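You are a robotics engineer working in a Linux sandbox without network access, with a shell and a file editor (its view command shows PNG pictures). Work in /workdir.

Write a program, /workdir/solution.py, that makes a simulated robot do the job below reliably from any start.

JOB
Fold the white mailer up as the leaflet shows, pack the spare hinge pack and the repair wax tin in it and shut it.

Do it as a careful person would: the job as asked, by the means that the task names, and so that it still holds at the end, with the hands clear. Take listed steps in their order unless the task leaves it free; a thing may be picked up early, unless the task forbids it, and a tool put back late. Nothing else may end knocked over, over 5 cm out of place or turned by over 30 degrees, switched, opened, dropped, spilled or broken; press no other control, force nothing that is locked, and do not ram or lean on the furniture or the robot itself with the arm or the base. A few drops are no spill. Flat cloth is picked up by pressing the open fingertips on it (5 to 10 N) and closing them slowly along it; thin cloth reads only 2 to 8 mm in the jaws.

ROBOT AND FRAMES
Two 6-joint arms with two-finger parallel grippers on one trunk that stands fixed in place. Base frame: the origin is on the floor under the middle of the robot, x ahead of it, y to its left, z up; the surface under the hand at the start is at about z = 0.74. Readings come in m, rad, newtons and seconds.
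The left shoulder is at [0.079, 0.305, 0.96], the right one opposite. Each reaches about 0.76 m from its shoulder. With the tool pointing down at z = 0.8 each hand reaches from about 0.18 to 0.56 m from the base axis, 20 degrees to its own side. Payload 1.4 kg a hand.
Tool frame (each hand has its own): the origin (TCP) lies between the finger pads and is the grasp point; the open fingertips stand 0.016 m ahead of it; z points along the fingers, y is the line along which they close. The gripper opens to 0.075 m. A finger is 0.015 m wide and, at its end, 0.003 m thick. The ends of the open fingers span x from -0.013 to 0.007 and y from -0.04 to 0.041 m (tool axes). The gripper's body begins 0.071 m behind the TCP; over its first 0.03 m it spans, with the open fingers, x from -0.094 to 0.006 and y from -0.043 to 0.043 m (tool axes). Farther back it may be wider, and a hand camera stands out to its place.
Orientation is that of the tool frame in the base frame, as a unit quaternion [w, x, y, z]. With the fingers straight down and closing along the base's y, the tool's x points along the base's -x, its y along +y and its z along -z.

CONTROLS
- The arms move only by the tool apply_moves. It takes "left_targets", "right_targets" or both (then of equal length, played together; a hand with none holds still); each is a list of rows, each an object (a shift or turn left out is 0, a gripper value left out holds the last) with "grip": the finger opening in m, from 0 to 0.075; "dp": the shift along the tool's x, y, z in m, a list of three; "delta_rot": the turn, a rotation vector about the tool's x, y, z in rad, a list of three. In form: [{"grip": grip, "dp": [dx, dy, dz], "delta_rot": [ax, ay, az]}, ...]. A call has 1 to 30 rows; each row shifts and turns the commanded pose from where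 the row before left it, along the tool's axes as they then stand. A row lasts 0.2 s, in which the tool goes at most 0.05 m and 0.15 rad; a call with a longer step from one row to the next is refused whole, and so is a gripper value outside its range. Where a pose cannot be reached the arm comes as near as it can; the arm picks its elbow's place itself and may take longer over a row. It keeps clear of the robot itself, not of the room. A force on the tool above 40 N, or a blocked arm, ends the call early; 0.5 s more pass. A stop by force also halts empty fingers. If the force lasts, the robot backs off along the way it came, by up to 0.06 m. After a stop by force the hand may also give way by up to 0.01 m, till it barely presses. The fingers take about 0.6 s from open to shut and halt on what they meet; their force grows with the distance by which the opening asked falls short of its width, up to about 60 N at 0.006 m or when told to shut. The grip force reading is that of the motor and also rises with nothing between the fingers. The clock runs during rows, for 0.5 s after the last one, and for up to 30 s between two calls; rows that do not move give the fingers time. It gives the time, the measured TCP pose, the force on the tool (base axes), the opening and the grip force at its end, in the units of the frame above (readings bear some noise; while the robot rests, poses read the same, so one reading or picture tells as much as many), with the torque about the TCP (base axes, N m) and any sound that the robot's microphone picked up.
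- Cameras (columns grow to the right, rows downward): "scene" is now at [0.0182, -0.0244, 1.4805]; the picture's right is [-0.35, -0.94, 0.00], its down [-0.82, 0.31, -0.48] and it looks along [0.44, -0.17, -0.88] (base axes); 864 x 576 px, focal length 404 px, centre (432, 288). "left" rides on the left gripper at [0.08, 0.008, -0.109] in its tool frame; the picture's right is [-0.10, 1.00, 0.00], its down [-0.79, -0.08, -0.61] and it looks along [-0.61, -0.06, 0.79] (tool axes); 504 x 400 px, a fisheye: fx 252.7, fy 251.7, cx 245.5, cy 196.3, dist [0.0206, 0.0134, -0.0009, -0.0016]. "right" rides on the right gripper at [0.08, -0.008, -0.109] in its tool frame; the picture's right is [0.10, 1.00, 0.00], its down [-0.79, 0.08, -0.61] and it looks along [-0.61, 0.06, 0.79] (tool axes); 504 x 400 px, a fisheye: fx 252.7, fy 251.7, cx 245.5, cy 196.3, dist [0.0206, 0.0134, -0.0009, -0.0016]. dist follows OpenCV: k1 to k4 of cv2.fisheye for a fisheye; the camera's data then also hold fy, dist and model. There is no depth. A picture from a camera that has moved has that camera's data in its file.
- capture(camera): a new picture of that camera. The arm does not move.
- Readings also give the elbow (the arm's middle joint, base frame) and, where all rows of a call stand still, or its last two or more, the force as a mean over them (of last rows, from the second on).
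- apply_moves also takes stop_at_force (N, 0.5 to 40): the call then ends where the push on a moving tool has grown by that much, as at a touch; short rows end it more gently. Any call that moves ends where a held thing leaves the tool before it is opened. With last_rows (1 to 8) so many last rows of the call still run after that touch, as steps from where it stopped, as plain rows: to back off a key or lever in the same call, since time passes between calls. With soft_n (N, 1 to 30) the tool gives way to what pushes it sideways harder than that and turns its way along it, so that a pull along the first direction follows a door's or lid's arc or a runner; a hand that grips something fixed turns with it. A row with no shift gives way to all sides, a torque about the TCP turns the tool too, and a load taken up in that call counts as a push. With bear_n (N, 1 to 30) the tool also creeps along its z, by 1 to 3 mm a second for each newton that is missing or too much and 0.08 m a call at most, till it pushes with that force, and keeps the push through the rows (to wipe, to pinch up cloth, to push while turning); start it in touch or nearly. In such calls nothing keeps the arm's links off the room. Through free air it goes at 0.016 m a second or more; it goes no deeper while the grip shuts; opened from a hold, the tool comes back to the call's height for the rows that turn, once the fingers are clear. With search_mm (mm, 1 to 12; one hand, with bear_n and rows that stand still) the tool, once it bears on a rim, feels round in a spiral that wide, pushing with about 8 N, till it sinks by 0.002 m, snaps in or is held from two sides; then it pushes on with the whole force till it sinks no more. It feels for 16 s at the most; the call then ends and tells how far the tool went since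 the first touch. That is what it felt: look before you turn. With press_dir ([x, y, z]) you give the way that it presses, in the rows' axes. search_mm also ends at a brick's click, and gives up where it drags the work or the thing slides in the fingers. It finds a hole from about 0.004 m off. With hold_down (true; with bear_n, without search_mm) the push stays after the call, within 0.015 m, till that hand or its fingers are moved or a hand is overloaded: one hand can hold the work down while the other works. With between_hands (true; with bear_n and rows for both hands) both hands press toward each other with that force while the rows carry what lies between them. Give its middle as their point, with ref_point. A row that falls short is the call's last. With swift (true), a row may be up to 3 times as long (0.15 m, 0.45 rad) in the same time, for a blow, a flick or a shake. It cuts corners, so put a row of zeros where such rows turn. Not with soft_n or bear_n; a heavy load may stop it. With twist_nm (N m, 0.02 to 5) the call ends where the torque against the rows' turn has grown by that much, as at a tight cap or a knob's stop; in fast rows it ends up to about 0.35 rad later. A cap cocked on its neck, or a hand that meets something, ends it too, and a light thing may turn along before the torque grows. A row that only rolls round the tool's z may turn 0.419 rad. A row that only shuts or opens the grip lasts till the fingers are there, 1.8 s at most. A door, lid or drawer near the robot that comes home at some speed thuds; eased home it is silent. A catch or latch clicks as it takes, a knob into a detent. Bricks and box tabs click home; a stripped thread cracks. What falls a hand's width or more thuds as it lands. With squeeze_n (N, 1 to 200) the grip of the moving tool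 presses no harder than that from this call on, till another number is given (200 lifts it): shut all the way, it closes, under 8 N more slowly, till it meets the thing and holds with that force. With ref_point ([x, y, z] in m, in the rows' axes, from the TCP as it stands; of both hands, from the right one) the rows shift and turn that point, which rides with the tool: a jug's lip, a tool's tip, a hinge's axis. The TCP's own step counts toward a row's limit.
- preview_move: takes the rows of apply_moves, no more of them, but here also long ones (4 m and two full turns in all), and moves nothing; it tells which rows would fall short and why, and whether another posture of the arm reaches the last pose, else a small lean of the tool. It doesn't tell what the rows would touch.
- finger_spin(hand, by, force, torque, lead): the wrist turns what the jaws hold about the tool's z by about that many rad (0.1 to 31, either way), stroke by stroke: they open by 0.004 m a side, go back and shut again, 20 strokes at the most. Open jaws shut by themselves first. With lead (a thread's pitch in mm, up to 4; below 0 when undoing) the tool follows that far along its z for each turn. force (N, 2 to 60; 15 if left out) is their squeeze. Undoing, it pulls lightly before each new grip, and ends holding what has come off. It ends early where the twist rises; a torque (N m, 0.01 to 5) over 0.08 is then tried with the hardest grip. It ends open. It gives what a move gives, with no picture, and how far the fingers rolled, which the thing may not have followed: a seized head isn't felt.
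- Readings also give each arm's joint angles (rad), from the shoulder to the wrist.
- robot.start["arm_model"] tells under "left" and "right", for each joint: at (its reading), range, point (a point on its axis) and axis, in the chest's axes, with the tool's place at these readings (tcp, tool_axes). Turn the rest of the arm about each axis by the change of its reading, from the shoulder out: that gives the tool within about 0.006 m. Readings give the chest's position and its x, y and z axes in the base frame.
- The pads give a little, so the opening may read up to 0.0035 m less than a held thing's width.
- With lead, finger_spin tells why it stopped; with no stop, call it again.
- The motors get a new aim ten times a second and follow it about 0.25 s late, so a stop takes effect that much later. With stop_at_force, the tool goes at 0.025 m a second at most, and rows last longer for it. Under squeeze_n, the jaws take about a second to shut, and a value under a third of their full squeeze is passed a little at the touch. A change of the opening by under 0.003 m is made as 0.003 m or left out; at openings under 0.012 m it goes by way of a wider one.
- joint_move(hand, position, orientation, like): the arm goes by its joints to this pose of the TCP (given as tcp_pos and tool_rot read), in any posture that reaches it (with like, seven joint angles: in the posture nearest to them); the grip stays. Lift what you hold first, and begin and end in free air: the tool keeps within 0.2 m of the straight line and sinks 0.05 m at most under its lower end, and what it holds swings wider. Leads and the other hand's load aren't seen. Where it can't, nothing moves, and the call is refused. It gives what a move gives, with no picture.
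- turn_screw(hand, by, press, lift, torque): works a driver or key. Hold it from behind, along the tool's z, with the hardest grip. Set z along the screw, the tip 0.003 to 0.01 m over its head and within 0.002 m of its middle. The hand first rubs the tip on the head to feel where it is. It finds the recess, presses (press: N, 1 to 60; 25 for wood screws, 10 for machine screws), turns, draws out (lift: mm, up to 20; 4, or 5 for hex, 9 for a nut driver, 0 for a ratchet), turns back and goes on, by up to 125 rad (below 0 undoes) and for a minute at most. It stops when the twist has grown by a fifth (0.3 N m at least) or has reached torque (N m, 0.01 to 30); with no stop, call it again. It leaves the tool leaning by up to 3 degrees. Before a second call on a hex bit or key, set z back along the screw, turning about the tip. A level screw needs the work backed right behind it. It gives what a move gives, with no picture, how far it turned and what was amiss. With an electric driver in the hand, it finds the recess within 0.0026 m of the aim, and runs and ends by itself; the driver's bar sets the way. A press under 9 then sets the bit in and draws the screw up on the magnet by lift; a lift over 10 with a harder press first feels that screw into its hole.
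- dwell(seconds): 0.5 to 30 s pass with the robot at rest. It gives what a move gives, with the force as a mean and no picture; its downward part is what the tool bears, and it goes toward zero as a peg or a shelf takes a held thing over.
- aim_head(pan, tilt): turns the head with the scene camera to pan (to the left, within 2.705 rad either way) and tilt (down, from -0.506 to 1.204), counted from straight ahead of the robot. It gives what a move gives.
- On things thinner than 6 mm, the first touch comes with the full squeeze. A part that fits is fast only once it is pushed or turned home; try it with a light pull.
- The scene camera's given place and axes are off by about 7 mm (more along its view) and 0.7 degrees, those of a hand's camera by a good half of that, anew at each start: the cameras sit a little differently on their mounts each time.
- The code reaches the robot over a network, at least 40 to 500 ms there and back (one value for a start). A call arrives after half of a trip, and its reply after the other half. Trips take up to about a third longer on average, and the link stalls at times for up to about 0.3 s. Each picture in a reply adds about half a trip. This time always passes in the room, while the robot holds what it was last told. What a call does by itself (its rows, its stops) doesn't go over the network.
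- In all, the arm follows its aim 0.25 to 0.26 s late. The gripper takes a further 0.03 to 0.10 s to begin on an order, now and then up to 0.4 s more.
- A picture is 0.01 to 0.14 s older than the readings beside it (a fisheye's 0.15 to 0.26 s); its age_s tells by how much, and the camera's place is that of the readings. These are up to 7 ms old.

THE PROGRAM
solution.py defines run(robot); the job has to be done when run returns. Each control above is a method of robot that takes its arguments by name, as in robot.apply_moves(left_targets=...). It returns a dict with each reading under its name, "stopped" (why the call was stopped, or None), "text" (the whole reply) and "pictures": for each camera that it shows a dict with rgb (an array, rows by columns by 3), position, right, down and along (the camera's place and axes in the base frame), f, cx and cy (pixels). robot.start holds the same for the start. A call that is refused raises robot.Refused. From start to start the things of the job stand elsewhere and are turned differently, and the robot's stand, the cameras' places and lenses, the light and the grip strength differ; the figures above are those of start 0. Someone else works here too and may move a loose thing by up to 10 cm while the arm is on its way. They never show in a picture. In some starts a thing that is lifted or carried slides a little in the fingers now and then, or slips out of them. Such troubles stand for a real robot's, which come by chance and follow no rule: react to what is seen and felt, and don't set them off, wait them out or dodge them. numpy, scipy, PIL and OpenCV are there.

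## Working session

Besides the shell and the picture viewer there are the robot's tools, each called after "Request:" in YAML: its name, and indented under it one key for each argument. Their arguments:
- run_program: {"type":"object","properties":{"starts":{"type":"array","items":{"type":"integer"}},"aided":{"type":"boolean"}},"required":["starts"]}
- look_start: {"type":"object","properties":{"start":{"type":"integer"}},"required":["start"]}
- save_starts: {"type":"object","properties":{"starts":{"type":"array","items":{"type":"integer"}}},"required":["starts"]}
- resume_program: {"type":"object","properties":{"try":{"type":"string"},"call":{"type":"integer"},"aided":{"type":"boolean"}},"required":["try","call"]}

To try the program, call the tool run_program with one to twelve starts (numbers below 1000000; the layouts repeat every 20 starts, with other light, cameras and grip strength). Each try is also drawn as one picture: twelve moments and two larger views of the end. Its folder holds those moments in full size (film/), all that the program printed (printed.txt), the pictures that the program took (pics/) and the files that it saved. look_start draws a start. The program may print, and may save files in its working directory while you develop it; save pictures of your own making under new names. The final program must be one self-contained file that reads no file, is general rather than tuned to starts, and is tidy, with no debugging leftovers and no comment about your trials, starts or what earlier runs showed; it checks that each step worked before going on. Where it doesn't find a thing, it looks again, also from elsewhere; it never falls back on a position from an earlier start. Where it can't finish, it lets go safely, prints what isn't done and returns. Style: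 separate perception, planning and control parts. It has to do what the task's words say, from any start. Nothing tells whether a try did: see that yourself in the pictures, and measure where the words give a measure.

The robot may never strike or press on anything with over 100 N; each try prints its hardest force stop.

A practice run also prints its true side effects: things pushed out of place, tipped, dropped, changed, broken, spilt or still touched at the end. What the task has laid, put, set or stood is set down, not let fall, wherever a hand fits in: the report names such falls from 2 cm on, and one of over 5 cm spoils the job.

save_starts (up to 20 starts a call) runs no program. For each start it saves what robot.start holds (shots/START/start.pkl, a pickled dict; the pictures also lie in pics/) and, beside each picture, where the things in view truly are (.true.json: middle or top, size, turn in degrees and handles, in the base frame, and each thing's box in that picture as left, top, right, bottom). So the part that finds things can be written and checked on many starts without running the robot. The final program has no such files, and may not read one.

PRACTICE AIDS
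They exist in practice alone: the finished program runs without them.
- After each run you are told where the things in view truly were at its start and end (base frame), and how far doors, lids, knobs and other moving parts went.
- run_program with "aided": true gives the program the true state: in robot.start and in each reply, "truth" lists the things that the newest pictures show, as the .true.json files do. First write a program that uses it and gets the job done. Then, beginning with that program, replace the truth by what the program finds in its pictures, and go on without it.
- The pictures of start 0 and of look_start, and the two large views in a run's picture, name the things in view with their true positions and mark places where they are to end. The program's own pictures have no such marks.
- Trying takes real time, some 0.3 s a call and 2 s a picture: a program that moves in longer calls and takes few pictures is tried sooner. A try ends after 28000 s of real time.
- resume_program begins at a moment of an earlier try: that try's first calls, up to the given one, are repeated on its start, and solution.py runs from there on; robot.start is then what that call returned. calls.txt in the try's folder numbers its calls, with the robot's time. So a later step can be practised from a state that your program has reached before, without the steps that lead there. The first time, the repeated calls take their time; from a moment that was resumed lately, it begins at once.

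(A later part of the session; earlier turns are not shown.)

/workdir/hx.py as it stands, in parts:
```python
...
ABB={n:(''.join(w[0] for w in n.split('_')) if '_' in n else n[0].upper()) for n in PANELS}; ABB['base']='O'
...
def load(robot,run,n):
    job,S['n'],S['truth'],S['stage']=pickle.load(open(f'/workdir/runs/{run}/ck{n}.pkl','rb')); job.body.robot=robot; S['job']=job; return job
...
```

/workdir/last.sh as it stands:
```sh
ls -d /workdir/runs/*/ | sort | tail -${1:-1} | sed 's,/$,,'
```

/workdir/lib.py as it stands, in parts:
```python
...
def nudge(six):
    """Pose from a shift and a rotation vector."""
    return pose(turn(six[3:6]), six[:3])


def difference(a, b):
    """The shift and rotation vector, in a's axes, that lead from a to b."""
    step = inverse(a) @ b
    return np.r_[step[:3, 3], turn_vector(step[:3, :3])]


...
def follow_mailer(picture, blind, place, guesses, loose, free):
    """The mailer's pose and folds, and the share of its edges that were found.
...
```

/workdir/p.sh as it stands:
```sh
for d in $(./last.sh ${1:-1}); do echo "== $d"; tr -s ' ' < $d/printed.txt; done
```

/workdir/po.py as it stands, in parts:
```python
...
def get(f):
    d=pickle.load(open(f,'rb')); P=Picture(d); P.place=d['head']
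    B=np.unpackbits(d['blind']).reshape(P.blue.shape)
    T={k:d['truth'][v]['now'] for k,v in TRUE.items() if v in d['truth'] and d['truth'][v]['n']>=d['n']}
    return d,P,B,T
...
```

```bash
cd /workdir && sh p.sh 1; cat runs/076_start16/trace.txt | cut -c1-150
```

```text
== /workdir/runs/076_start16
779 l push_wing 170
 see 387,5,-89(12,5,-0) m82 lw92
837 r push_wing 170
 see 387,6,-89(12,6,-1) m79 rw91?
 
779 l push_wing 170
      781 m0 r[64,-66,103] m[2,1,0] P[0,0,0] F[1,0,2] w35.5  @376,-2,741,-90
      784 m1 r[62,-65,51] m[0,2,0] P[0,0,0] F[0,0,-2] w35.5  @376,-2,741,-90
      786 m2 r[61,-66,42] m[-1,1,-1] P[0,0,0] F[1,1,5] w2.4  @377,-2,741,-90
      788 m3 r[61,-67,41] m[-1,0,-2] P[0,0,-6] F[1,2,10] w2.4  @377,-2,742,-90
      791 m0 l[200,89,144] m[-1,3,0] P[0,0,0] F[-1,-6,0] w0.0  @377,-1,741,-90
      793 m1 l[140,85,125] m[-1,-2,0] P[0,0,0] F[1,7,-2] w0.0  @377,-1,742,-90
        796 l[144,72,126] m[-1,-2,1] P[0,0,0] F[-2,-5,1] w0.0 L2 @377,-1,742,-90
        798 l[144,64,124] m[0,3,-1] P[0,0,0] F[1,5,-1] w0.0 L3 @377,-1,742,-90
        802 l[139,50,127] m[-1,2,1] P[-1,-3,0] F[0,2,2] w15.6 L8 lw10 @376,-1,742,-90 tilt1
        804 l[135,36,127] m[3,-1,1] P[-3,-2,-1] F[5,7,0] w37.2 L10 lw24 @375,0,743,-89 tilt1
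        806 l[124,29,125] m[3,-1,-2] P[-5,-1,-1] F[5,6,-1] w57.1 L7 lw55 @374,0,742,-88
        810 l[108,27,130] m[-2,1,1] P[0,0,1] F[1,0,2] w70.1 L1 lw87 @374,0,742,-89
        812 l[100,25,131] m[2,0,1] P[-2,1,0] F[4,5,-2] w61.2 lw100 @374,0,742,-89
        814 l[88,27,130] m[0,-1,-1] P[-2,1,0] F[3,4,-1] w52.3 lw116 @374,0,741,-89
      816 m3 l[79,31,131] m[1,0,-2] P[-1,1,0] F[2,5,-1] w43.4 lw128 @374,0,741,-89
      818 m4 l[71,37,131] m[3,-1,-2] P[-1,1,0] F[2,-4,1] w34.6 lw138 @374,0,741,-89
      820 m5 l[63,44,131] m[1,-2,-1] P[0,0,0] F[2,-4,1] w25.9 lw152 @374,0,741,-89
      822 m6 l[59,58,130] m[3,-2,-2] P[0,0,0] F[2,-5,1] w12.5 lw168 @375,0,741,-89
      824 m7 l[146,11,149] m[-1,1,0] P[0,0,0] F[1,4,-2] w69.6 lw92 @375,0,741,-89
      back 826 l[212,16,205] m[-2,3,-3] P[0,0,0] F[-3,-4,-1] w69.6 lw92 @375,0,741,-89
      back 832 r[96,-63,126] m[-3,5,3] P[0,0,0] F[0,-1,-3] w22.3 lw92 @375,0,741,-89
   see 387,5,-89(12,5,-0) m82 lw92
837 r push_wing 170
      839 m0 l[66,-69,103] m[3,-3,0] P[0,0,0] F[1,1,2] w34.8  @375,0,741,-89
      841 m1 l[63,-68,52] m[1,-1,1] P[0,0,0] F[1,1,2] w34.8  @375,0,741,-89
      843 m2 l[62,-68,45] m[0,-1,2] P[0,0,0] F[1,1,7] w2.4  @374,0,741,-89
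      845 m3 l[63,-68,44] m[1,-1,1] P[0,0,-6] F[0,2,13] w2.4  @374,0,742,-89
      848 m0 r[203,90,145] m[2,3,0] P[0,0,0] F[-1,-6,1] w0.0  @374,0,742,-89
      850 m1 r[140,88,123] m[-1,0,-2] P[0,0,0] F[1,6,0] w0.0  @374,0,742,-89
        853 r[145,75,127] m[1,0,2] P[1,0,0] F[-1,-5,1] w0.0 L1 @374,0,742,-89
        855 r[143,64,123] m[0,2,-3] P[1,-1,1] F[0,6,-1] w0.0 L2 rw4 @374,0,742,-89
        858 r[140,52,127] m[0,3,1] P[-1,-2,0] F[1,1,2] w15.8 L7 rw10 @374,0,742,-89
        861 r[133,39,127] m[0,1,0] P[-2,-3,0] F[4,3,2] w36.0 L12 rw21 @374,-1,742,-89 tilt1
        863 r[124,29,126] m[2,-2,-1] P[-4,-1,-1] F[5,6,-2] w57.1 L7 rw52 @372,-1,742,-90
        865 r[108,24,130] m[-2,-3,1] P[-3,2,0] F[3,0,-2] w70.1 L3 rw84 @373,-1,742,-90
        868 r[96,27,131] m[-2,1,1] P[-2,0,0] F[1,4,-2] w61.0 rw97 @374,0,742,-89
        870 r[88,29,133] m[0,1,1] P[-2,0,0] F[2,4,-2] w52.1 rw110 @374,0,742,-89
      872 m3 r[78,34,133] m[1,1,0] P[-1,1,0] F[3,5,0] w44.2 rw122 @374,0,741,-89
      874 m4 r[72,40,133] m[4,1,0] P[-1,1,0] F[2,-5,1] w34.3 rw134 @374,0,741,-89
      876 m5 r[65,48,132] m[3,0,0] P[0,0,0] F[2,-5,1] w25.9 rw148 @375,0,741,-89
      878 m6 r[58,61,131] m[2,0,0] P[0,0,0] F[2,-6,1] w12.7 rw167 @375,0,741,-88
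      880 m7 r[143,12,151] m[-3,0,2] P[0,0,0] F[0,4,-1] w69.6 rw91 @375,0,742,-88
      back 882 r[210,18,210] m[-1,4,0] P[0,0,0] F[-3,-4,0] w69.6 rw91 @375,0,742,-88
      back 888 l[98,-66,126] m[-3,2,1] P[0,0,0] F[-1,-1,-2] w22.6 rw91 @375,0,741,-88
   see 387,6,-89(12,6,-1) m79 rw91?
```

```bash
cd /workdir && cat src/d_watch.py src/d_perception.py
```

```text
def whiteness(picture):
    """+1 where the picture has the hue of the card and -1 where it has that of the bench."""
    def hue(rgb):
        return np.log((rgb[..., 2] + 8.0) / (rgb[..., 0] + 8.0))

    around = picture.from_above(np.arange(0.26, 0.66, 0.004), np.arange(-0.33, 0.33, 0.004), BENCH)
    bench, card = np.percentile(hue(around), [20, 92])
    return np.clip(3 * (gaussian_filter(hue(picture.rgb), 0.6) - (card + bench) / 2) / (card - bench), -1, 1)


def silhouette(picture, place, folds, scale=1):
    """The mailer's mask in the picture, enlarged by scale, and the part of the picture that it covers."""
    poses = panel_poses(folds)
    faces = [carry(poses[name], [(*corner, CARD / 2) for corner in panel.corners]) for name, panel in PANELS.items()]
    pixels = (picture.pixels(carry(place, np.vstack(faces) / 1000)) + 0.5) * scale - 0.5
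    size = np.array(picture.blue.shape[::-1]) * scale
    low, high = (np.clip(corner, 0, size - 1).astype(int) for corner in (pixels.min(axis=0), pixels.max(axis=0) + 2))
    mask = np.zeros((high - low + 1)[::-1], np.uint8)
    for face in np.split(pixels - low, np.cumsum([len(face) for face in faces[:-1]])):
        cv2.fillConvexPoly(mask, np.round(face * 16).astype(np.int32), 1, shift=4)
    return mask, np.s_[low[1]:high[1] + 1, low[0]:high[0] + 1]


def seen_edges(picture, place, folds):
    """Where white card is seen to end: by panel, points (flat mm) with their neighbours along and beside the edge.

    Also tells, for all of them in turn, whether the card's dark cut face shows there.
    """
    poses, eye = panel_poses(folds), carry(inverse(place), picture.place[:3, 3]) * 1000
    edges, tests = [], []
    for name, (points, outward, cut) in RIMS.items():
        view = unit(carry(inverse(poses[name]), eye) - points)
        points, along = points * [1, 1, view[0, 2] > 0], np.cross(UP, outward)
        beside = unit(np.cross(along, view)) * np.sign(view[0, 2])
        edges.append(np.stack([points, points + along, points + beside]))
        tests.append((carry(poses[name], points - outward + view), carry(poses[name], points + 5 * beside),
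                      cut & (np.sum(view * outward, axis=1) > 0.35)))
    inside, outside, dark = map(np.concatenate, zip(*tests))
    hits = nearest_card(poses, eye, np.vstack([inside, outside])).reshape(2, -1)
    shown = (hits[0] > 1) & (dark | np.isinf(hits[1]))
    parts = np.split(shown, np.cumsum([edge.shape[1] for edge in edges]))
    return {name: edge[:, keep] for name, edge, keep in zip(RIMS, edges, parts)}, dark[shown]


def edge_pixels(picture, place, folds, edges):
    poses = panel_poses(folds)
    return picture.pixels(carry(place, np.concatenate([carry(poses[n], flat) for n, flat in edges.items()], axis=1) / 1000))


def fit_mailer(picture, place, folds, names, widths):
    """The pose and the named folds, from near ones, that lay the mailer's edges on the picture's."""
    def state(v):
        return place @ nudge([v[0], v[1], 0, 0, 0, v[2]]), {**folds, **{n: folds[n] + a for n, a in zip(names, v[3:])}}

    edges, _ = seen_edges(picture, place, folds)
    fit = fit_edges(picture, lambda v: edge_pixels(picture, *state(v), edges), [0.01, 0.01, 0.06] + [5] * len(names), widths)
    return *state(fit.values), fit.matched.mean()


def blind_spots(picture, blank):
    """Where the picture is as white as the card, but isn't the flat blank."""
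    blind = (whiteness(picture) > -0.3).astype(np.uint8)
    mask, part = silhouette(picture, blank, {})
    blind[part] &= 1 - cv2.dilate(mask, np.ones((7, 7)))
    return blind


def match_measures(picture, blind):
    """Two measures of how well a pose with its folds suits the picture: by the silhouette, and by the dark cut edges."""
    white = cv2.resize((whiteness(picture) * (1 - blind)).astype(np.float32), None, fx=3, fy=3)
    darker = 1 - picture.blue / cv2.morphologyEx(picture.blue, cv2.MORPH_CLOSE, np.ones((5, 5)))
    ridge = np.clip(cv2.dilate(gaussian_filter(darker, 0.6), np.ones((2, 2))) / 0.2, 0, 1)

    def covered(place, folds):
        mask, part = silhouette(picture, place, folds, 3)
        return np.sum(white[part] * mask) / 9

    def lined(place, folds):
        edges, dark = seen_edges(picture, place, folds)
        pixels = edge_pixels(picture, place, folds, edges)[:, dark]
        normals, scale = edge_normals(pixels)
        found = map_coordinates(ridge, (pixels[0] + 0.7 * normals + 0.5).T[::-1], order=1)
        return 12 * scale @ (found - 0.4)

    return covered, lined


def follow_mailer(picture, blind, place, guesses, loose, free):
    """The mailer's pose and folds, and the share of its edges that were found.

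    guesses are folds that it may have now, loose gives the ranges of those in doubt, and free names all that can move.
    """
    covered, lined = match_measures(picture, blind)

    def score(state):
        return covered(*state) + lined(*state)

    def slide(place, folds):
        ways = [sign * way for way in np.diag([1, 1, 0, 0, 0, 6])[[0, 1, 5]] for sign in (1, -1)]
        best, step = covered(place, folds), 0.016
        while step > 0.0009:
            near = [place @ nudge(way * step) for way in ways]
            values = [covered(moved, folds) for moved in near]
            if max(values) > best:
                best, place = max(values), near[np.argmax(values)]
            else:
                step /= 2
        return place, folds

    def scan(place, folds):
        for name, (low, high) in loose.items():
            place, folds = max(((place, {**folds, name: a}) for a in np.arange(low, high + 1, 3.0)), key=score)
        return place, folds

    likely = sorted((slide(place, folds) for folds in guesses), key=score)[-3:]
    state = max((scan(*state) for state in (*likely, slide(*scan(place, guesses[0])))), key=score)
    for _ in range(2):
        *state, matched = fit_mailer(picture, *scan(*slide(*state)), free, (2, 1.5, 1, 1))
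    return *state, matched


# ---------------------------------------------------------------- perception

class Picture:
    """A camera's picture with its lens; 'place' is the camera's pose."""

    def __init__(self, shot):
        self.rgb = np.asarray(shot["rgb"])
        self.place = pose(axes(shot["along"], shot["right"]), shot["position"])
        self.focal = np.array([shot["f"], shot.get("fy", shot["f"])])
        self.centre = np.array([shot["cx"], shot["cy"]])
        self.fisheye = shot["dist"] if shot.get("model") == "fisheye" else None
        # White card stands out best from wood and from its own brown cut edges in blue.
        self.blue = gaussian_filter(self.rgb[..., 2].astype(float), 0.7) + 25

    def pixels(self, points, place=None):
        p = carry(inverse(self.place if place is None else place), points)
        if self.fisheye is None:
            return self.centre + self.focal * p[..., :2] / np.maximum(p[..., 2:], 1e-3)
        radius = np.linalg.norm(p[..., :2], axis=-1, keepdims=True) + 1e-12
        angle = np.arctan2(radius, p[..., 2:])
        bent = angle * np.polyval([*self.fisheye[::-1], 1], np.minimum(angle, 1.6) ** 2)
        return self.centre + self.focal * p[..., :2] * bent / radius

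    def shows(self, pixels):
        inside = np.all((pixels > 4) & (pixels < np.array(self.blue.shape[::-1]) - 5), axis=-1)
        return inside if self.fisheye is None else inside & (np.linalg.norm(pixels - self.centre, axis=-1) < 265)

    def sample(self, pixels):
        return map_coordinates(self.blue, [pixels[..., 1], pixels[..., 0]], order=1, mode="nearest")

    def tint(self):
        """The light's colour, judged from the bright, nearly grey parts of the picture."""
        rgb = self.rgb[::3, ::3].reshape(-1, 3).astype(float) + 1
        grey = rgb[(rgb.min(axis=1) > 0.72 * rgb.max(axis=1)) & (rgb.max(axis=1) < 250) & (rgb.min(axis=1) > 70)]
        return np.median(grey / grey.mean(axis=1, keepdims=True), axis=0) if len(grey) > 200 else np.ones(3)

    def from_above(self, xs, ys, height):
        """The picture as it would lie on a level plane; rows follow xs and columns ys."""
        x, y = np.meshgrid(xs, ys, indexing="ij")
        pixels = self.pixels(np.stack([x, y, np.full_like(x, height)], -1)).astype(np.float32)
        return cv2.remap(cv2.GaussianBlur(self.rgb, (0, 0), 0.6), pixels, None, cv2.INTER_LINEAR)


def edge_normals(pixels):
    """Outward unit normals of projected edges, and how many pixels a millimetre along them takes."""
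    along = pixels[1] - pixels[0]
    normals = unit(along[:, ::-1] * [1, -1] + 1e-12)
    normals *= np.where(np.sum(normals * (pixels[2] - pixels[0]), axis=1) < 0, -1, 1)[:, None]
    return normals, np.linalg.norm(along, axis=1)


def nearest_steps(picture, pixels, normals, width):
    """How far along each normal the picture steps from bright to dark, and how surely."""
    offsets = np.arange(-3 * width - 2, 3 * width + 2.1, 0.5)
    level = picture.sample(pixels[:, None] + offsets[:, None] * normals[:, None])
    inner, outer, offsets = level[:, :-4], level[:, 4:], offsets[2:-2]
    step = np.clip(np.log(inner / outer) - 0.08, 0, 0.5) * (inner - outer) / np.percentile(picture.blue[::4, ::4], 90)
    weight = np.abs(step) ** 1.5 * np.exp(-0.5 * (offsets / width) ** 2)
    total = weight.sum(axis=1)
    return weight @ offsets / (total + 1e-9), total / (total + 0.02) * picture.shows(pixels)


@dataclass
class Fit:
    values: np.ndarray
    information: np.ndarray
    matched: np.ndarray


def fit_edges(picture, project, spread, widths):
    """Find the values, near zero, for which project(values) lays a model's edges on the picture's."""
    values, prior = np.zeros(len(spread)), np.diag(np.asarray(spread, float) ** -2)
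    for width in widths:
        pixels, moves = slopes(project, values)
        normals, scale = edge_normals(pixels)
        found, trust = nearest_steps(picture, pixels[0], normals, width)
        rows = np.einsum("ni,nij->nj", normals, moves[0])
        left = found
        for _ in range(4):
            weight = trust * np.minimum(1, scale / 0.8) / (1 + (left / (0.7 * width)) ** 2) / width ** 2
            information = rows.T @ (weight[:, None] * rows) + prior
            change = np.linalg.solve(information, rows.T @ (weight * found) - prior @ values)
            left = found - rows @ change
        values = values + change
    return Fit(values, information, (trust > 0.3) & (np.abs(left) < 1))


def search_blank(picture):
    """Rough pose of the flat blank: the place and turn at which its outline meets the most edges."""
    cell, half = 0.004, 72
    xs, ys = np.arange(-0.15, 0.95, cell), np.arange(-0.75, 0.75, cell)
    level = np.log(picture.from_above(xs, ys, BENCH)[..., 2].astype(np.float32) + 25)
    gradient = np.dstack(np.gradient(gaussian_filter(level, 1.0)))
    gradient /= np.linalg.norm(gradient, axis=2, keepdims=True) + 0.03
    gradient = cv2.GaussianBlur(gradient, (0, 0), 1.0)
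    best = (-np.inf, None)
    for yaw in np.radians(np.arange(0, 360, 2.5)):
        points = (OUTLINE - BLANK_MIDDLE) @ turn([0, 0, yaw]).T
        rows, columns = np.round(points[0, :, :2] / cell + half).astype(int).T
        template = np.zeros((2 * half + 1, 2 * half + 1, 2), np.float32)
        np.add.at(template, (rows, columns), unit(points[0] - points[2])[:, :2])
        _, score, _, (column, row) = cv2.minMaxLoc(cv2.matchTemplate(gradient, template, cv2.TM_CCORR))
        if score > best[0]:
            best = (score, on_bench(xs[row + half], ys[column + half], yaw) @ pose(place=-BLANK_MIDDLE))
    return best[1]


def camera_over_blank(picture, guess, widths):
    """A camera's pose in the flat blank's frame, with the fit that gave it."""
    fit = fit_edges(picture, lambda v: picture.pixels(OUTLINE, guess @ nudge(v)), [0.015] * 3 + [0.08] * 3, widths)
    return guess @ nudge(fit.values), fit


def locate_blank(picture):
    """The flat blank's pose on the bench and the head camera's true pose, or None if it isn't seen."""
    rough = search_blank(picture)
    camera, fit = camera_over_blank(picture, inverse(rough) @ picture.place, (5, 3.5, 2.5, 1.5, 1, 1))
    if fit.matched.mean() < 0.5:
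        return None
    middle = carry(picture.place @ inverse(camera), BLANK_MIDDLE)
    yaw = yaw_of(picture.place @ inverse(camera))
    blank = on_bench(*middle[:2], yaw) @ pose(place=-BLANK_MIDDLE)
    return blank, blank @ camera


@dataclass
class HandView:
    """A hand camera's picture of the flat blank, with the arm's state."""
    picture: Picture
    q: np.ndarray
    ways: np.ndarray


def calibrate_arm(arm, views, blank):
    """Set the arm's errors so that they explain where its camera truly was. Returns the views used."""
    def camera(view, errors):
        mount = inverse(arm.tool(view.q)) @ view.picture.place @ nudge(errors[12:])
        return inverse(blank) @ arm.true_tool(view.q, view.ways, errors) @ mount

    floor = np.diag([5e-4] * 3 + [1.2e-3] * 3) ** 2
    prior = np.diag(Arm.SPREAD ** -2)
    for widths in ((14, 10, 7, 5, 3.5, 2.5, 1.5, 1), (4, 2.5, 1.5, 1, 1)):
        seen = [(view, *camera_over_blank(view.picture, camera(view, arm.errors), widths)) for view in views]
        seen = [(view, found, np.linalg.inv(0.1 * np.linalg.inv(fit.information) + floor))
                for view, found, fit in seen if fit.matched.sum() > 50]
        agreeing = 0
        for tolerance in (3000, 300, 60, 30):
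            system, pull, agreeing = prior, prior @ (Arm.USUAL - arm.errors), 0
            for view, found, weight in seen:
                off, rows = slopes(lambda e: difference(found, camera(view, e)), arm.errors)
                cost = off @ weight @ off
                agreeing += cost < 60
                weight = weight / (1 + cost / tolerance)
                system, pull = system + rows.T @ weight @ rows, pull - rows.T @ weight @ off
            arm.errors = arm.errors + np.linalg.solve(system, pull)
    return agreeing


@dataclass
class Thing:
    """A thing to be packed: its size (m), its colour's channel and how much that stands out."""
    name: str
    hand: str
    size: tuple
    channel: int
    contrast: float


PACK = Thing("spare hinge pack", "left", (0.100, 0.052, 0.021), 2, 0.15)
TIN = Thing("repair wax tin", "right", (0.052, 0.052, 0.019), 0, 0.42)


def find_thing(picture, thing, floor=BENCH, near=None):
    """Pose of the middle of the thing's underside, x along its length, or None if it isn't wholly seen."""
    cell = 0.001
    low, high = ((0.12, -0.75), (0.85, 0.75)) if near is None else (near[:2] - 0.16, near[:2] + 0.16)
    xs, ys = (np.arange(a, b, cell) for a, b in zip(low, high))
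    colour = picture.from_above(xs, ys, floor + thing.size[2] / 2).astype(np.float32)
    level = np.log(colour / picture.tint() + 12)
    excess = level[..., thing.channel] - np.delete(level, thing.channel, axis=2).max(axis=2)
    mask = cv2.morphologyEx((excess > thing.contrast).astype(np.uint8), cv2.MORPH_OPEN, np.ones((3, 3)))
    # A label may cut the colour into pieces.
    count, blobs = cv2.connectedComponents(cv2.dilate(mask, np.ones((25, 25))))
    best = (0.05 * thing.contrast * np.prod(thing.size[:2]) / cell ** 2, None)
    for blob in range(1, count):
        inside = (blobs == blob) & (mask > 0)
        strength = np.clip(excess[inside] - 1.3 * thing.contrast, 0, None).sum()
        (column, row), (a, b), angle = cv2.minAreaRect(cv2.findNonZero(inside.astype(np.uint8)))
        spare = np.array([max(a, b), min(a, b)]) * cell - thing.size[:2]
        if strength > best[0] and np.all((spare > -0.008) & (spare < 0.035)):
            yaw = np.radians(90 - angle if a > b else -angle)
            best = strength, pose(turn([0, 0, yaw]), [xs[0] + row * cell, ys[0] + column * cell, floor])
    return best[1]
```

```bash
cd /workdir && cat src/a_geometry.py src/b_arm.py src/c_mailer.py
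```

```text
"""Fold a roll-end mailer from its flat blank, pack two things in it and shut it.

Parts: geometry, arm model, mailer model, perception, control, planning, job.
Lengths are in metres, except on the mailer itself, where they are in millimetres.
"""
import re
from contextlib import ExitStack, contextmanager
from dataclasses import dataclass, field, replace

import cv2
import numpy as np
from scipy.ndimage import gaussian_filter, map_coordinates

BENCH = 0.74
X, Y, UP = np.eye(3)
SIDES = {"right": 1, "left": -1}
OTHER = {"right": "left", "left": "right"}


class Trouble(Exception):
    """A step could not be done."""


# ------------------------------------------------------------------ geometry

def unit(v):
    v = np.asarray(v, float)
    return v / np.linalg.norm(v, axis=-1, keepdims=True)


def turn(vector):
    """Rotation matrix of a rotation vector."""
    return cv2.Rodrigues(np.asarray(vector, float))[0]


def turn_vector(rotation):
    skew = (rotation - rotation.T)[[2, 0, 1], [1, 2, 0]] / 2
    if np.trace(rotation) > 2.99:
        return skew
    return cv2.Rodrigues(np.ascontiguousarray(rotation))[0].ravel()


def pose(rotation=np.eye(3), place=(0, 0, 0)):
    m = np.eye(4)
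    m[:3, :3], m[:3, 3] = rotation, place
    return m


def inverse(m):
    return pose(m[:3, :3].T, -m[:3, :3].T @ m[:3, 3])


def carry(m, points):
    return np.asarray(points) @ m[:3, :3].T + m[:3, 3]


def nudge(six):
    """Pose from a shift and a rotation vector."""
    return pose(turn(six[3:6]), six[:3])


def difference(a, b):
    """The shift and rotation vector, in a's axes, that lead from a to b."""
    step = inverse(a) @ b
    return np.r_[step[:3, 3], turn_vector(step[:3, :3])]


def on_bench(x, y, yaw):
    return pose(turn([0, 0, yaw]), [x, y, BENCH])


def yaw_of(m):
    return np.arctan2(m[1, 0], m[0, 0])


def wrap(angle, period=2 * np.pi):
    return (angle + period / 2) % period - period / 2


def axes(z, x):
    """Rotation whose z axis is z and whose x axis is as near to x as it can be."""
    z = unit(z)
    y = unit(np.cross(z, x))
    return np.column_stack([np.cross(y, z), y, z])


def from_quaternion(q):
    q = unit(q) * (1 if q[0] >= 0 else -1)
    return turn(q[1:] * 2 / np.sinc(np.arccos(min(q[0], 1)) / np.pi))


def to_quaternion(rotation):
    vector = turn_vector(rotation)
    angle = np.linalg.norm(vector)
    return np.r_[np.cos(angle / 2), vector * np.sinc(angle / 2 / np.pi) / 2]


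def cos(degrees):
    return np.cos(np.radians(degrees))


def sin(degrees):
    return np.sin(np.radians(degrees))


def slopes(function, x, step=1e-5):
    """Value of a function and its derivatives, one per last index."""
    value = function(x)
    return value, np.stack([(function(x + step * e) - value) / step for e in np.eye(len(x))], -1)


# ----------------------------------------------------------------- arm model

TIP = np.array([-0.003, 0, 0.016])
JOINT_LOW = np.array([-2.58, -1.536, 0.37, -1.536, 0.035, -2.059])
JOINT_HIGH = np.array([3.0, 2.059, 3.054, 1.536, 3.107, 2.059])
BACKLASH = np.array([2.9, 1.5, 0, 1.6, 2.3, 2.6]) * 1e-3
SAG = np.array([0, 3.1, -2.0, 12.8, 21, -5]) * 1e-3
FLIP = np.diag([-1.0, 1.0, -1.0])


class Arm:
    """Kinematics of one arm, with the errors between its readings and its true pose.

    errors holds six joint offsets, the shoulder's displacement and the hand camera's.
    """
    USUAL = np.r_[np.zeros(10), -0.012, np.zeros(7)]
    SPREAD = np.r_[0.008, 0.005, 0.008, 0.055, 0.03, 0.04,
                   0.018, 0.012, 0.005, 0.003, 0.005, 0.012,
                   0.003, 0.003, 0.007, 0.005, 0.005, 0.005]

    def __init__(self, name):
        self.sign = SIDES[name]
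        self.shoulder = np.array([0.06, -0.3 * self.sign, 0.96])
        self.errors = self.USUAL.copy()

    def links(self, q):
        """Tool pose, and a point on each joint's axis with that axis."""
        s, quarter = self.sign, np.pi / 2
        upper = pose(turn([0, 0, s * q[0]]), self.shoulder) @ pose(turn([0, q[1], 0]), [0.02, 0, 0])
        fore = upper @ pose(turn([0, q[2] - quarter, 0]), [0, 0, 0.264])
        wrist = fore @ pose(turn([0, q[3] - quarter, 0]), [0.245, 0, 0.06])
        hand = wrist @ pose(turn([-s * (q[4] - quarter), 0, 0]), [0, 0, -0.074])
        tool = hand @ pose(turn([0, 0, -s * q[5]])) @ pose(FLIP, [-0.044, 0, -0.166])
        points = np.array([self.shoulder] + [m[:3, 3] for m in (upper, fore, wrist, hand, hand)])
        pitch = upper[:3, 1]
        return tool, points, np.array([[0, 0, s], pitch, pitch, pitch, -s * wrist[:3, 0], -s * hand[:3, 2]])

    def tool(self, q):
        return self.links(q)[0]

    def joints(self, tool):
        """Joint angles for a tool pose; beyond the arm's length the elbow is straight."""
        s, rotation = self.sign, tool[:3, :3] @ FLIP
        hand = tool[:3, 3] + rotation @ [0.044, 0, 0.166] - self.shoulder
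        heading = np.arctan2(hand[1], hand[0])
        m = turn([0, 0, -heading]) @ rotation
        pitch = np.arctan2(m[0, 2], m[2, 2])
        out, up = np.hypot(*hand[:2]) - 0.02 + 0.074 * np.sin(pitch), hand[2] + 0.074 * np.cos(pitch)
        upper, fore = 0.264, np.hypot(0.245, 0.06)
        cosine = (out ** 2 + up ** 2 - upper ** 2 - fore ** 2) / (2 * upper * fore)
        bend = np.arccos(np.clip(cosine, -1, 1))
        lift = np.arctan2(out, up) - np.arctan2(fore * np.sin(bend), upper + fore * np.cos(bend))
        elbow = bend + np.arctan2(0.06, 0.245)
        return np.array([s * heading, lift, elbow, pitch - lift - elbow + np.pi,
                         np.pi / 2 + s * np.arcsin(np.clip(m[1, 2], -1, 1)), -s * np.arctan2(m[1, 0], m[1, 1])])

    def levers(self, q, at):
        """How the tool's point 'at' moves with each joint (6 x 3)."""
        tool, points, directions = self.links(q)
        return np.cross(directions, carry(tool, at) - points)

    def weight_torques(self, q):
        return -10 * self.levers(q, [-0.03, 0, -0.13])[:, 2]

    def shoulder_error(self, errors):
        return pose(place=self.shoulder) @ nudge(errors[6:12]) @ pose(place=-self.shoulder)

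    def true_tool(self, q, ways=0, errors=None):
        """Where the tool truly is at readings q, which the joints came to in the given ways."""
        errors = self.errors if errors is None else errors
        return self.shoulder_error(errors) @ self.tool(q + errors[:6] - BACKLASH * ways + SAG * self.weight_torques(q))

    def readings_for(self, tool, margin=0.02):
        """The joint readings at which the tool is truly at this pose, or None if there are none."""
        q = self.joints(inverse(self.shoulder_error(self.errors)) @ tool)
        q = q - self.errors[:6] - SAG * self.weight_torques(q)
        return q if np.all((q > JOINT_LOW + margin) & (q < JOINT_HIGH - margin)) else None


# -------------------------------------------------------------- mailer model

CARD = 3.0
BLANK_MIDDLE = np.array([0, 0.055, 0])


@dataclass
class Panel:
    """A panel of the flat blank: its crease lies 'crease' along the way 'out' from the base's middle.

    corners runs anticlockwise; cuts lists the free edges, with the card on their left.
    """
    parent: str
    out: tuple
    crease: float
    corners: list
    cuts: list

    def flipped(self, x, y, parent):
        def flip(points):
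            return [(x * a, y * b) for a, b in points][::x * y]
        return Panel(parent, (x * self.out[0], y * self.out[1]), self.crease,
                     flip(self.corners), [flip(cut) for cut in self.cuts])


def blank_panels():
    def box(x0, y0, x1, y1):
        return [(x0, y0), (x1, y0), (x1, y1), (x0, y1)]

    slots = [cut for x in (-102.3, 102.3) for y in (-35, 35)
             for cut in ([(x - 2.2, y - 13), (x - 2.2, y + 13)], [(x + 2.2, y + 13), (x + 2.2, y - 13)])]
    tuck = [(92.6, 262), (92.6, 297), (87.7, 312.6), (73, 319.7), (-73, 319.7), (-87.7, 312.6), (-92.6, 297), (-92.6, 262)]
    wing = [(99, 134), (116, 140.6), (128, 150.7), (141, 167.3), (153.5, 189.3), (153.5, 235), (99, 254.4)]
    ear = [(107, 70.3), (165, 70.3), (168.1, 74), (168.1, 114), (143.5, 127.6), (107, 130.4)]
    inner = [(180, -64.1), (244.3, -61.4), (244.3, 61.4), (180, 64.1)]
    panels = {
        "base": Panel("", (0, -1), -66.4, box(-108.3, -66.4, 108.3, 66.4), slots),
        "front": Panel("base", (0, -1), 66.4, box(-106, -132.4, 106, -66.4),
                       [[(-105, -132.4), (-12, -132.4)], [(12, -132.4), (105, -132.4)]]),
        "back": Panel("base", (0, 1), 66.4, box(-106, 66.4, 106, 131.4), []),
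        "lid": Panel("back", (0, 1), 131.4, box(-98, 131.4, 98, 260.8), []),
        "tuck": Panel("lid", (0, 1), 260.8, tuck, [tuck]),
    }
    for side, s in SIDES.items():
        panels[side + "_wing"] = Panel("", (1, 0), 97, wing, [wing[1:]]).flipped(s, 1, "lid")
        for wall, w in (("front", -1), ("back", 1)):
            panels[f"{side}_{wall}_ear"] = Panel("", (1, 0), 104.8, ear, [ear[2:]]).flipped(s, w, wall)
        panels[side + "_outer"] = Panel("", (1, 0), 108.3, box(108.3, -68.4, 173.3, 68.4), []).flipped(s, 1, "base")
        panels[side + "_top"] = Panel("", (1, 0), 173.3, box(173.3, -64, 180, 64), []).flipped(s, 1, side + "_outer")
        cuts = [inner[:2] + [(244.3, -51)], [(244.3, -20), (244.3, 20)], [(244.3, 51)] + inner[2:]]
        panels[side + "_inner"] = Panel("", (1, 0), 180, inner, cuts).flipped(s, 1, side + "_top")
    return panels


PANELS = blank_panels()


def panel_poses(folds):
    """What each panel's fold (degrees, by name) does to its flat coordinates (mm).

    The base's fold is how far it has rocked up about its back crease, as it does under a low lid's weight.
    """
    poses = {"": np.eye(4)}
    for name, panel in PANELS.items():
        x, y = panel.out
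        rotation = turn(np.radians(folds.get(name, 0)) * np.array([y, -x, 0]))
        pivot = np.array([x * panel.crease, y * panel.crease, CARD / 2])
        poses[name] = poses[panel.parent] @ pose(rotation, pivot - rotation @ pivot)
    del poses[""]
    return poses


def cut_samples(panel, step=5):
    """Points along a panel's free edges, each with the way out of the card."""
    points, outward = [], []
    for cut in panel.cuts:
        for a, b in zip(np.array(cut[:-1], float), np.array(cut[1:], float)):
            count = max(1, int(np.linalg.norm(b - a) / step))
            along = unit(b - a)
            points += [[*(a + (b - a) * (i + 0.5) / count), CARD] for i in range(count)]
            outward += [[along[1], -along[0], 0]] * count
    return np.reshape(points, (-1, 3)), np.reshape(outward, (-1, 3))


def flat_edges():
    """Points of the flat blank's outline (m), each with its two neighbours: along the edge and outside."""
    points, outward = (np.vstack(part) for part in zip(*map(cut_samples, PANELS.values())))
    return np.stack([points, points + np.cross([0, 0, 1], outward), points + outward]) / 1000


def within(corners, points, margin=0.0):
    """Whether flat points lie in an anticlockwise convex outline."""
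    corners = np.array(corners, float)
    outward = unit(np.roll(corners, -1, 0) - corners)[:, ::-1] * [1, -1]
    return np.all(points[..., :2] @ outward.T < np.sum(corners * outward, axis=1) + margin, axis=-1)


def rim(name):
    """Points round a panel, the way out of the card at each, and whether the card is cut there."""
    panel = PANELS[name]
    borders = [panel.corners + panel.corners[:1]] + (panel.cuts if name == "base" else [])
    points, outward = cut_samples(replace(panel, cuts=borders), 4)
    joined = [other for key, other in PANELS.items() if key == panel.parent or other.parent == name]
    return points, outward, ~np.any([within(other.corners, points + outward, 1.5) for other in joined], axis=0)


def nearest_card(poses, eye, points):
    """How far along each ray from the eye through a point the first panel lies (1 at the point)."""
    nearest = np.full(len(points), np.inf)
    for name, m in poses.items():
        start, rays = carry(inverse(m), eye), (points - eye) @ m[:3, :3]
        reach = (CARD / 2 - start[2]) / (rays[:, 2] + 1e-9)
        hit = within(PANELS[name].corners, start + reach[:, None] * rays)
        nearest = np.where(hit, np.minimum(nearest, reach), nearest)
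    return nearest


OUTLINE = flat_edges()
RIMS = {name: rim(name) for name in PANELS}
```

```bash
cd /workdir && for d in runs/07[012]_*; do echo "== $d"; tr -s ' ' < $d/printed.txt | head -22 | paste -sd' ' | cut -c1-900; done; cat tmp/reg.py
```

```text
== runs/070_start0
 see 380,41,-87(-7,-1,-0) m93  162 r lift_wall front  see 380,41,-87(-6,-1,0) m90 F12? rfe11? 190 r push_front_wall  see 380,41,-87(-7,-1,0) m80 F85? rfe-24? lfe-26 225 l hold_front_wall  see 348,-1,-98(-7,-2,-0) m82 F85? 238 r lift_wall back  see 346,-2,-99(-7,-2,-0) m85 B24? 268 r push_back_wall  see 345,-2,-99(-7,-2,-0) m82 B85? rbe-4 lbe-9? 299 l hold_front_wall  see 386,1,-90(-6,-1,-0) m73 F85? 315 r push_back_ear 168  see 382,6,-90(-6,-2,-1) m73 B73? rbe89? 338 r push_front_ear 168  see 378,6,-90(-6,-1,0) m78 B74? rfe91? 361 l hold_front_wall  see 383,-1,-90(-7,-1,-0) m80 F86? 373 l push_back_ear 168  see 381,-1,-90(-7,-1,-0) m75 B71? lbe94? 396 l push_front_ear 168
== runs/070_start15
the right hand is held back by 24 mm  see 383,36,-89(-2,-4,0) m84  293 r lift_wall front  see 383,36,-89(-2,-4,0) m85 F14? rfe13(15) 323 r push_front_wall  see 383,36,-88(-2,-4,-0) m65 F67? rfe1(-15) lfe-0(-23) 354 r flatten_ear front 50 371 r push_front_wall  see 383,36,-88(-2,-4,-0) m70 F67? rfe-0(-20) lfe2(-26) 406 r flatten_ear front 50 425 r push_front_wall the right hand is held back by 26 mm  see 383,36,-88(-2,-4,-0) m67 F67? rfe-1(-21) lfe2(-25) 446 r flatten_ear front 50 463 r push_front_wall the right hand is held back by 26 mm  see 383,36,-88(-2,-4,-0) m66 F67? rfe1(-21) lfe2(-25) 485 r flatten_ear front 50 504 r push_front_wall the right hand is held back by 28 mm  see 383,36,-88(-2,-4,-0) m67 F67? rfe1(-21) lfe2(-25) 524 r flatten_ear front 50
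== runs/070_start7
 see 383,39,-87(-9,6,1) m83  179 r lift_wall front  see 383,40,-87(-9,7,1) m84 F14? rfe12(14) 208 r push_front_wall  see 383,40,-87(-8,6,-0) m72 F88? rfe-33 lfe-35 245 l hold_front_wall  see 356,1,-98(-9,6,0) m72 F88? 258 r lift_wall back  see 354,-0,-98(-9,5,1) m71 B26? 288 r push_back_wall  see 354,1,-98(-8,6,1) m75 B83? T1? rw2 rbe-4 lbe-10? 320 l hold_front_wall  see 391,2,-90(-8,7,0) m70 F89? 335 r push_back_ear 168  see 392,2,-89(-9,7,1) m68 B73? rbe90? 357 r push_front_ear 168  see 395,2,-89(-8,6,0) m69 B73? rfe94? 380 l push_back_ear 168  see 395,3,-89(-8,7,0) m64 B72? lbe92? 402 l push_front_ear 168  see 396,3,-89(-8,7,0) m71 B72? lfe96(91) lbe96? 424 l straighten_back_wall
== runs/071_start0
886 r bend_tuck 83  see 381,-6,-93(-7,-2,0) m64 B92? T34? 920 r bend_tuck 85  see 381,-6,-93(-7,-2,-0) m79 T46?  see 381,-6,-93(-7,-2,-0) m79   side L-2 T30 {'lid': 1, 'tuck': 45}  see 381,-6,-93(-7,-2,-0) m79  963 r part  see 382,-5,-93(-6,-0,0) m80 L90? T98?  side L41 T61 {'lid': 40, 'tuck': 64} 1023 r pl  see 425,100,-99(-6,-2,0) m75   side L41 T44 {'lid': 40, 'tuck': 64} 1049 r pl  ! 1058 stopped in row 4 (right hand): the held thing left the tool; the commanded pose is now the measured one  see 443,96,-98(-5,-2,-0) m68 L52? T51(41)  side L54 T41 {'lid': 54, 'tuck': 41} 1077 r press_lid 80  see 460,93,-99(-6,-1,0) m75 T36(38)  side L57 T37 {'lid': 55, 'tuck': 38}  
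== runs/072_start16
 see 377,42,-89(12,5,-0) m94  269 r lift_wall front  see 377,42,-89(12,5,-0) m93 F15? rfe12 301 r push_front_wall  see 378,42,-89(12,5,-0) m81 F87? rfe-30 lfe-30 341 l hold_front_wall  see 351,0,-98(12,5,-0) m88 F88? 357 r lift_wall back  see 350,-1,-98(11,4,-0) m89 B24? rbe2(17) 389 r push_back_wall  see 350,-0,-99(12,5,-1) m89 B84? rbe-4 lbe-9? 421 l hold_front_wall  see 387,-0,-91(12,6,0) m88 F87? 436 r push_back_ear 168  see 386,-1,-91(12,5,-0) m88 B71? rbe92? 463 r push_front_ear 168  see 383,-2,-91(12,5,-0) m89 B71? rfe92 487 l push_back_ear 168  see 379,1,-91(12,5,-0) m81 B67? lbe95? 513 l push_front_ear 168  see 379,-1,-92(12,6,-1) m87 B67? lfe95(92) lbe98? 537 l straighten_back_wall
== runs/072_start17
 see 370,37,-88(2,6,-1) m91  174 r lift_wall front  see 370,37,-88(2,6,0) m90 F13? rfe16(18) 203 r push_front_wall  see 372,37,-87(2,7,-0) m69 F88? rfe-30 lfe-32 244 l hold_front_wall  see 354,-0,-98(1,6,0) m68 F89? 257 r lift_wall back  see 354,-1,-98(2,6,-0) m68 B24? rbe2(17) 287 r push_back_wall  see 353,-1,-98(1,6,-0) m66 B83? rw3 rbe-2 lbe-9? 319 l hold_front_wall  see 388,-0,-90(2,7,-0) m67 F89? 331 r push_back_ear 168  see 388,-1,-90(2,7,-0) m67 B74? rbe90? 354 r push_front_ear 168  see 388,-1,-90(2,7,-0) m70 B74? rfe92 375 l push_back_ear 168  see 387,-1,-90(2,6,-0) m68 B73? lbe91? 399 l push_front_ear 168  see 388,-1,-91(2,6,0) m72 B73? lfe96? 420 l straighten_back_wall
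== runs/072_start19
 see 372,41,-88(8,-2,-1) m91  213 r lift_wall front  see 372,41,-88(9,-2,-1) m90 F14? rfe12(15) 243 r push_front_wall  see 373,41,-87(9,-2,-1) m84 F89? rfe-31 lfe-32 284 l hold_front_wall  see 353,1,-98(8,-1,-1) m80 F89? 297 r lift_wall back  see 349,0,-99(2,-1,-1) m91 O23? F85? B23? rbe12? 329 r push_back_wall  see 349,1,-100(8,-2,-1) m79 O0? B84? rbe-5 lbe-10? 364 l hold_front_wall  see 386,4,-90(8,-2,-1) m83 F89? 382 r push_back_ear 168  see 385,4,-89(7,-2,-0) m83 B73? rbe92? 406 r push_front_ear 168  see 387,4,-90(9,-2,-1) m82 B73? rfe94(91) 428 l push_back_ear 168  see 385,4,-90(7,-2,-1) m78 B73? lbe99? 451 l push_front_ear 168  see 385,4,-90(8,-3,-1) m84 B73? lfe94(92) 473 l straighten_back_wall
"""regression of the tracker on saved observations: prints only the bad ones"""
import sys; sys.path.insert(0,'/workdir')
from po import *
from multiprocessing import Pool
def one(f):
    d=pickle.load(open(f,'rb'))
    if 'guesses' not in d: return None
    ch=d['changed']
    d,P,B,T=get(f)
    ch=dict(sorted(ch.items(),key=lambda kv: kv[0] in('front','back') and len(ch)==3))
    t=time.process_time()
    pl,A,m=follow_mailer(P,B,d['place'],[{**d['before'],**g} for g in (*d['guesses'],{})],ch,[n for n in d['before'] if n not in d['locked']])
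    diff={ABB[k]:(round(d['folds'][k]),round(a),round(T[k]) if k in T else None) for k,a in A.items() if abs(a-d['folds'][k])>4}
    dp=np.abs(difference(d['mailer'],pl)).max()
    return f,time.process_time()-t,diff,dp,m
if __name__=='__main__':
    fs=sorted(sum((glob.glob(g) for g in sys.argv[1:]),[]))
    with Pool(2) as p: R=[r for r in p.map(one,fs) if r]
    for f,t,diff,dp,m in R:
        if diff or dp>0.005: print(f,diff,round(dp,3),round(m,2))
    print(len(R),np.mean([r[1] for r in R]),max(r[1] for r in R))
```

```bash
cd /workdir && cat po.py | head -30; cat > tmp/reg2.py <<'E'
"""tracker's recovery after the mailer was moved"""
import sys; sys.path.insert(0,'/workdir')
from po import *
from multiprocessing import Pool
def one(f):
    d=pickle.load(open(f,'rb'))
    if 'guesses' not in d: return None
    rng=np.random.default_rng(abs(hash(f))%1000)
    ch=d['changed']
    d,P,B,T=get(f)
    a=rng.uniform(0,6.28); yaw=rng.uniform(-.35,.35)
    place=d['place']@nudge([.1*np.cos(a),.1*np.sin(a),0,0,0,yaw])
    t=time.process_time()
    pl,A,m=follow_mailer(P,B,place,[{**d['before'],**g} for g in (*d['guesses'],{})],ch,[n for n in d['before'] if n not in d['locked']])
    diff={ABB[k]:(round(d['folds'][k]),round(a),round(T[k]) if k in T else None) for k,a in A.items() if abs(a-d['folds'][k])>6}
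    dp=np.abs(difference(d['mailer'],pl)[:3]).max()
    return f,time.process_time()-t,diff,dp,m
if __name__=='__main__':
    fs=sorted(sum((glob.glob(g) for g in sys.argv[1:]),[]))
    with Pool(2) as p: R=[r for r in p.map(one,fs) if r]
    for f,t,diff,dp,m in R:
        if diff or dp>0.005: print(f,diff,round(dp,3),round(m,2))
    print(len(R),np.mean([r[1] for r in R]),max(r[1] for r in R))
E
time python tmp/reg2.py 'runs/072_start17/o*.pkl' 'runs/072_start19/o*.pkl'
```

```text
"""re-run observe on saved pictures: po.py 'glob'..."""
import sys,pickle,glob,time
from hx import *
def draw(P,place,folds,s=2,box=(280,130,590,370)):
    im=cv2.resize(P.rgb[box[1]:box[3],box[0]:box[2],::-1].copy(),None,fx=s,fy=s,interpolation=cv2.INTER_CUBIC)
    e,dark=seen_edges(P,place,folds)
    for p,d in zip(edge_pixels(P,place,folds,e)[0],dark): cv2.circle(im,tuple(np.round((p-box[:2]+.5)*s-.5).astype(int)),1,(0,0,255) if d else (255,0,0),-1)
    return im
def get(f):
    d=pickle.load(open(f,'rb')); P=Picture(d); P.place=d['head']
    B=np.unpackbits(d['blind']).reshape(P.blue.shape)
    T={k:d['truth'][v]['now'] for k,v in TRUE.items() if v in d['truth'] and d['truth'][v]['n']>=d['n']}
    return d,P,B,T
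def redo(f,quiet=False):
    d,P,B,T=get(f); ch=d['changed']; t=time.time()
    pl,A,m=follow_mailer(P,B,d['place'],[{**d['before'],**g} for g in (*d['guesses'],{})],ch,[n for n in d['before'] if n not in d['locked']])
    c=d['truth'].get('white mailer')
    if not quiet: print(f[5:8],f.split('start')[1][:-4],f"{time.time()-t:.1f}s",c and f"{pl[0,3]*1000-c['centre'][0]*1000:.0f},{pl[1,3]*1000-c['centre'][1]*1000:.0f},{np.degrees(yaw_of(pl))-c['yaw']:.0f}",f"m{m*100:.0f}",' '.join(f"{ABB[k]}{a:.0f}"+(f"({T[k]:.0f})" if k in T else '?') for k,a in A.items() if k in ch or k=='base' and a or abs(a-T.get(k,a))>4))
    return d,P,B,pl,A
if __name__=='__main__':
    ims=[]
    for f in sorted(sum((glob.glob(g) for g in sys.argv[1:]),[])):
        d,P,B,pl,A=redo(f)
        w=np.repeat((whiteness(P)*(1-B)*127+128).astype(np.uint8)[...,None],3,2)
        ims.append(np.vstack([draw(P,pl,A),cv2.resize(w[130:370,280:590],None,fx=2,fy=2)]))
    cv2.imwrite('tmp/m.png',np.hstack(ims[:3]))
runs/072_start17/o0486.pkl {'rt': (53, 87, 78), 'ri': (53, 16, None)} 0.0 0.71
runs/072_start17/o0553.pkl {'lt': (54, 84, None), 'li': (42, 9, None)} 0.0 0.79
runs/072_start19/o0329.pkl {'B': (23, 16, None), 'rbe': (12, 4, None)} 0.004 0.84
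runs/072_start19/o0539.pkl {'rt': (82, 44, None), 'ri': (18, 49, None)} 0.0 0.81
49 1.9882722806734698 5.905490404000002
real	0m50.652s
user	1m37.833s
sys	0m0.630s
```

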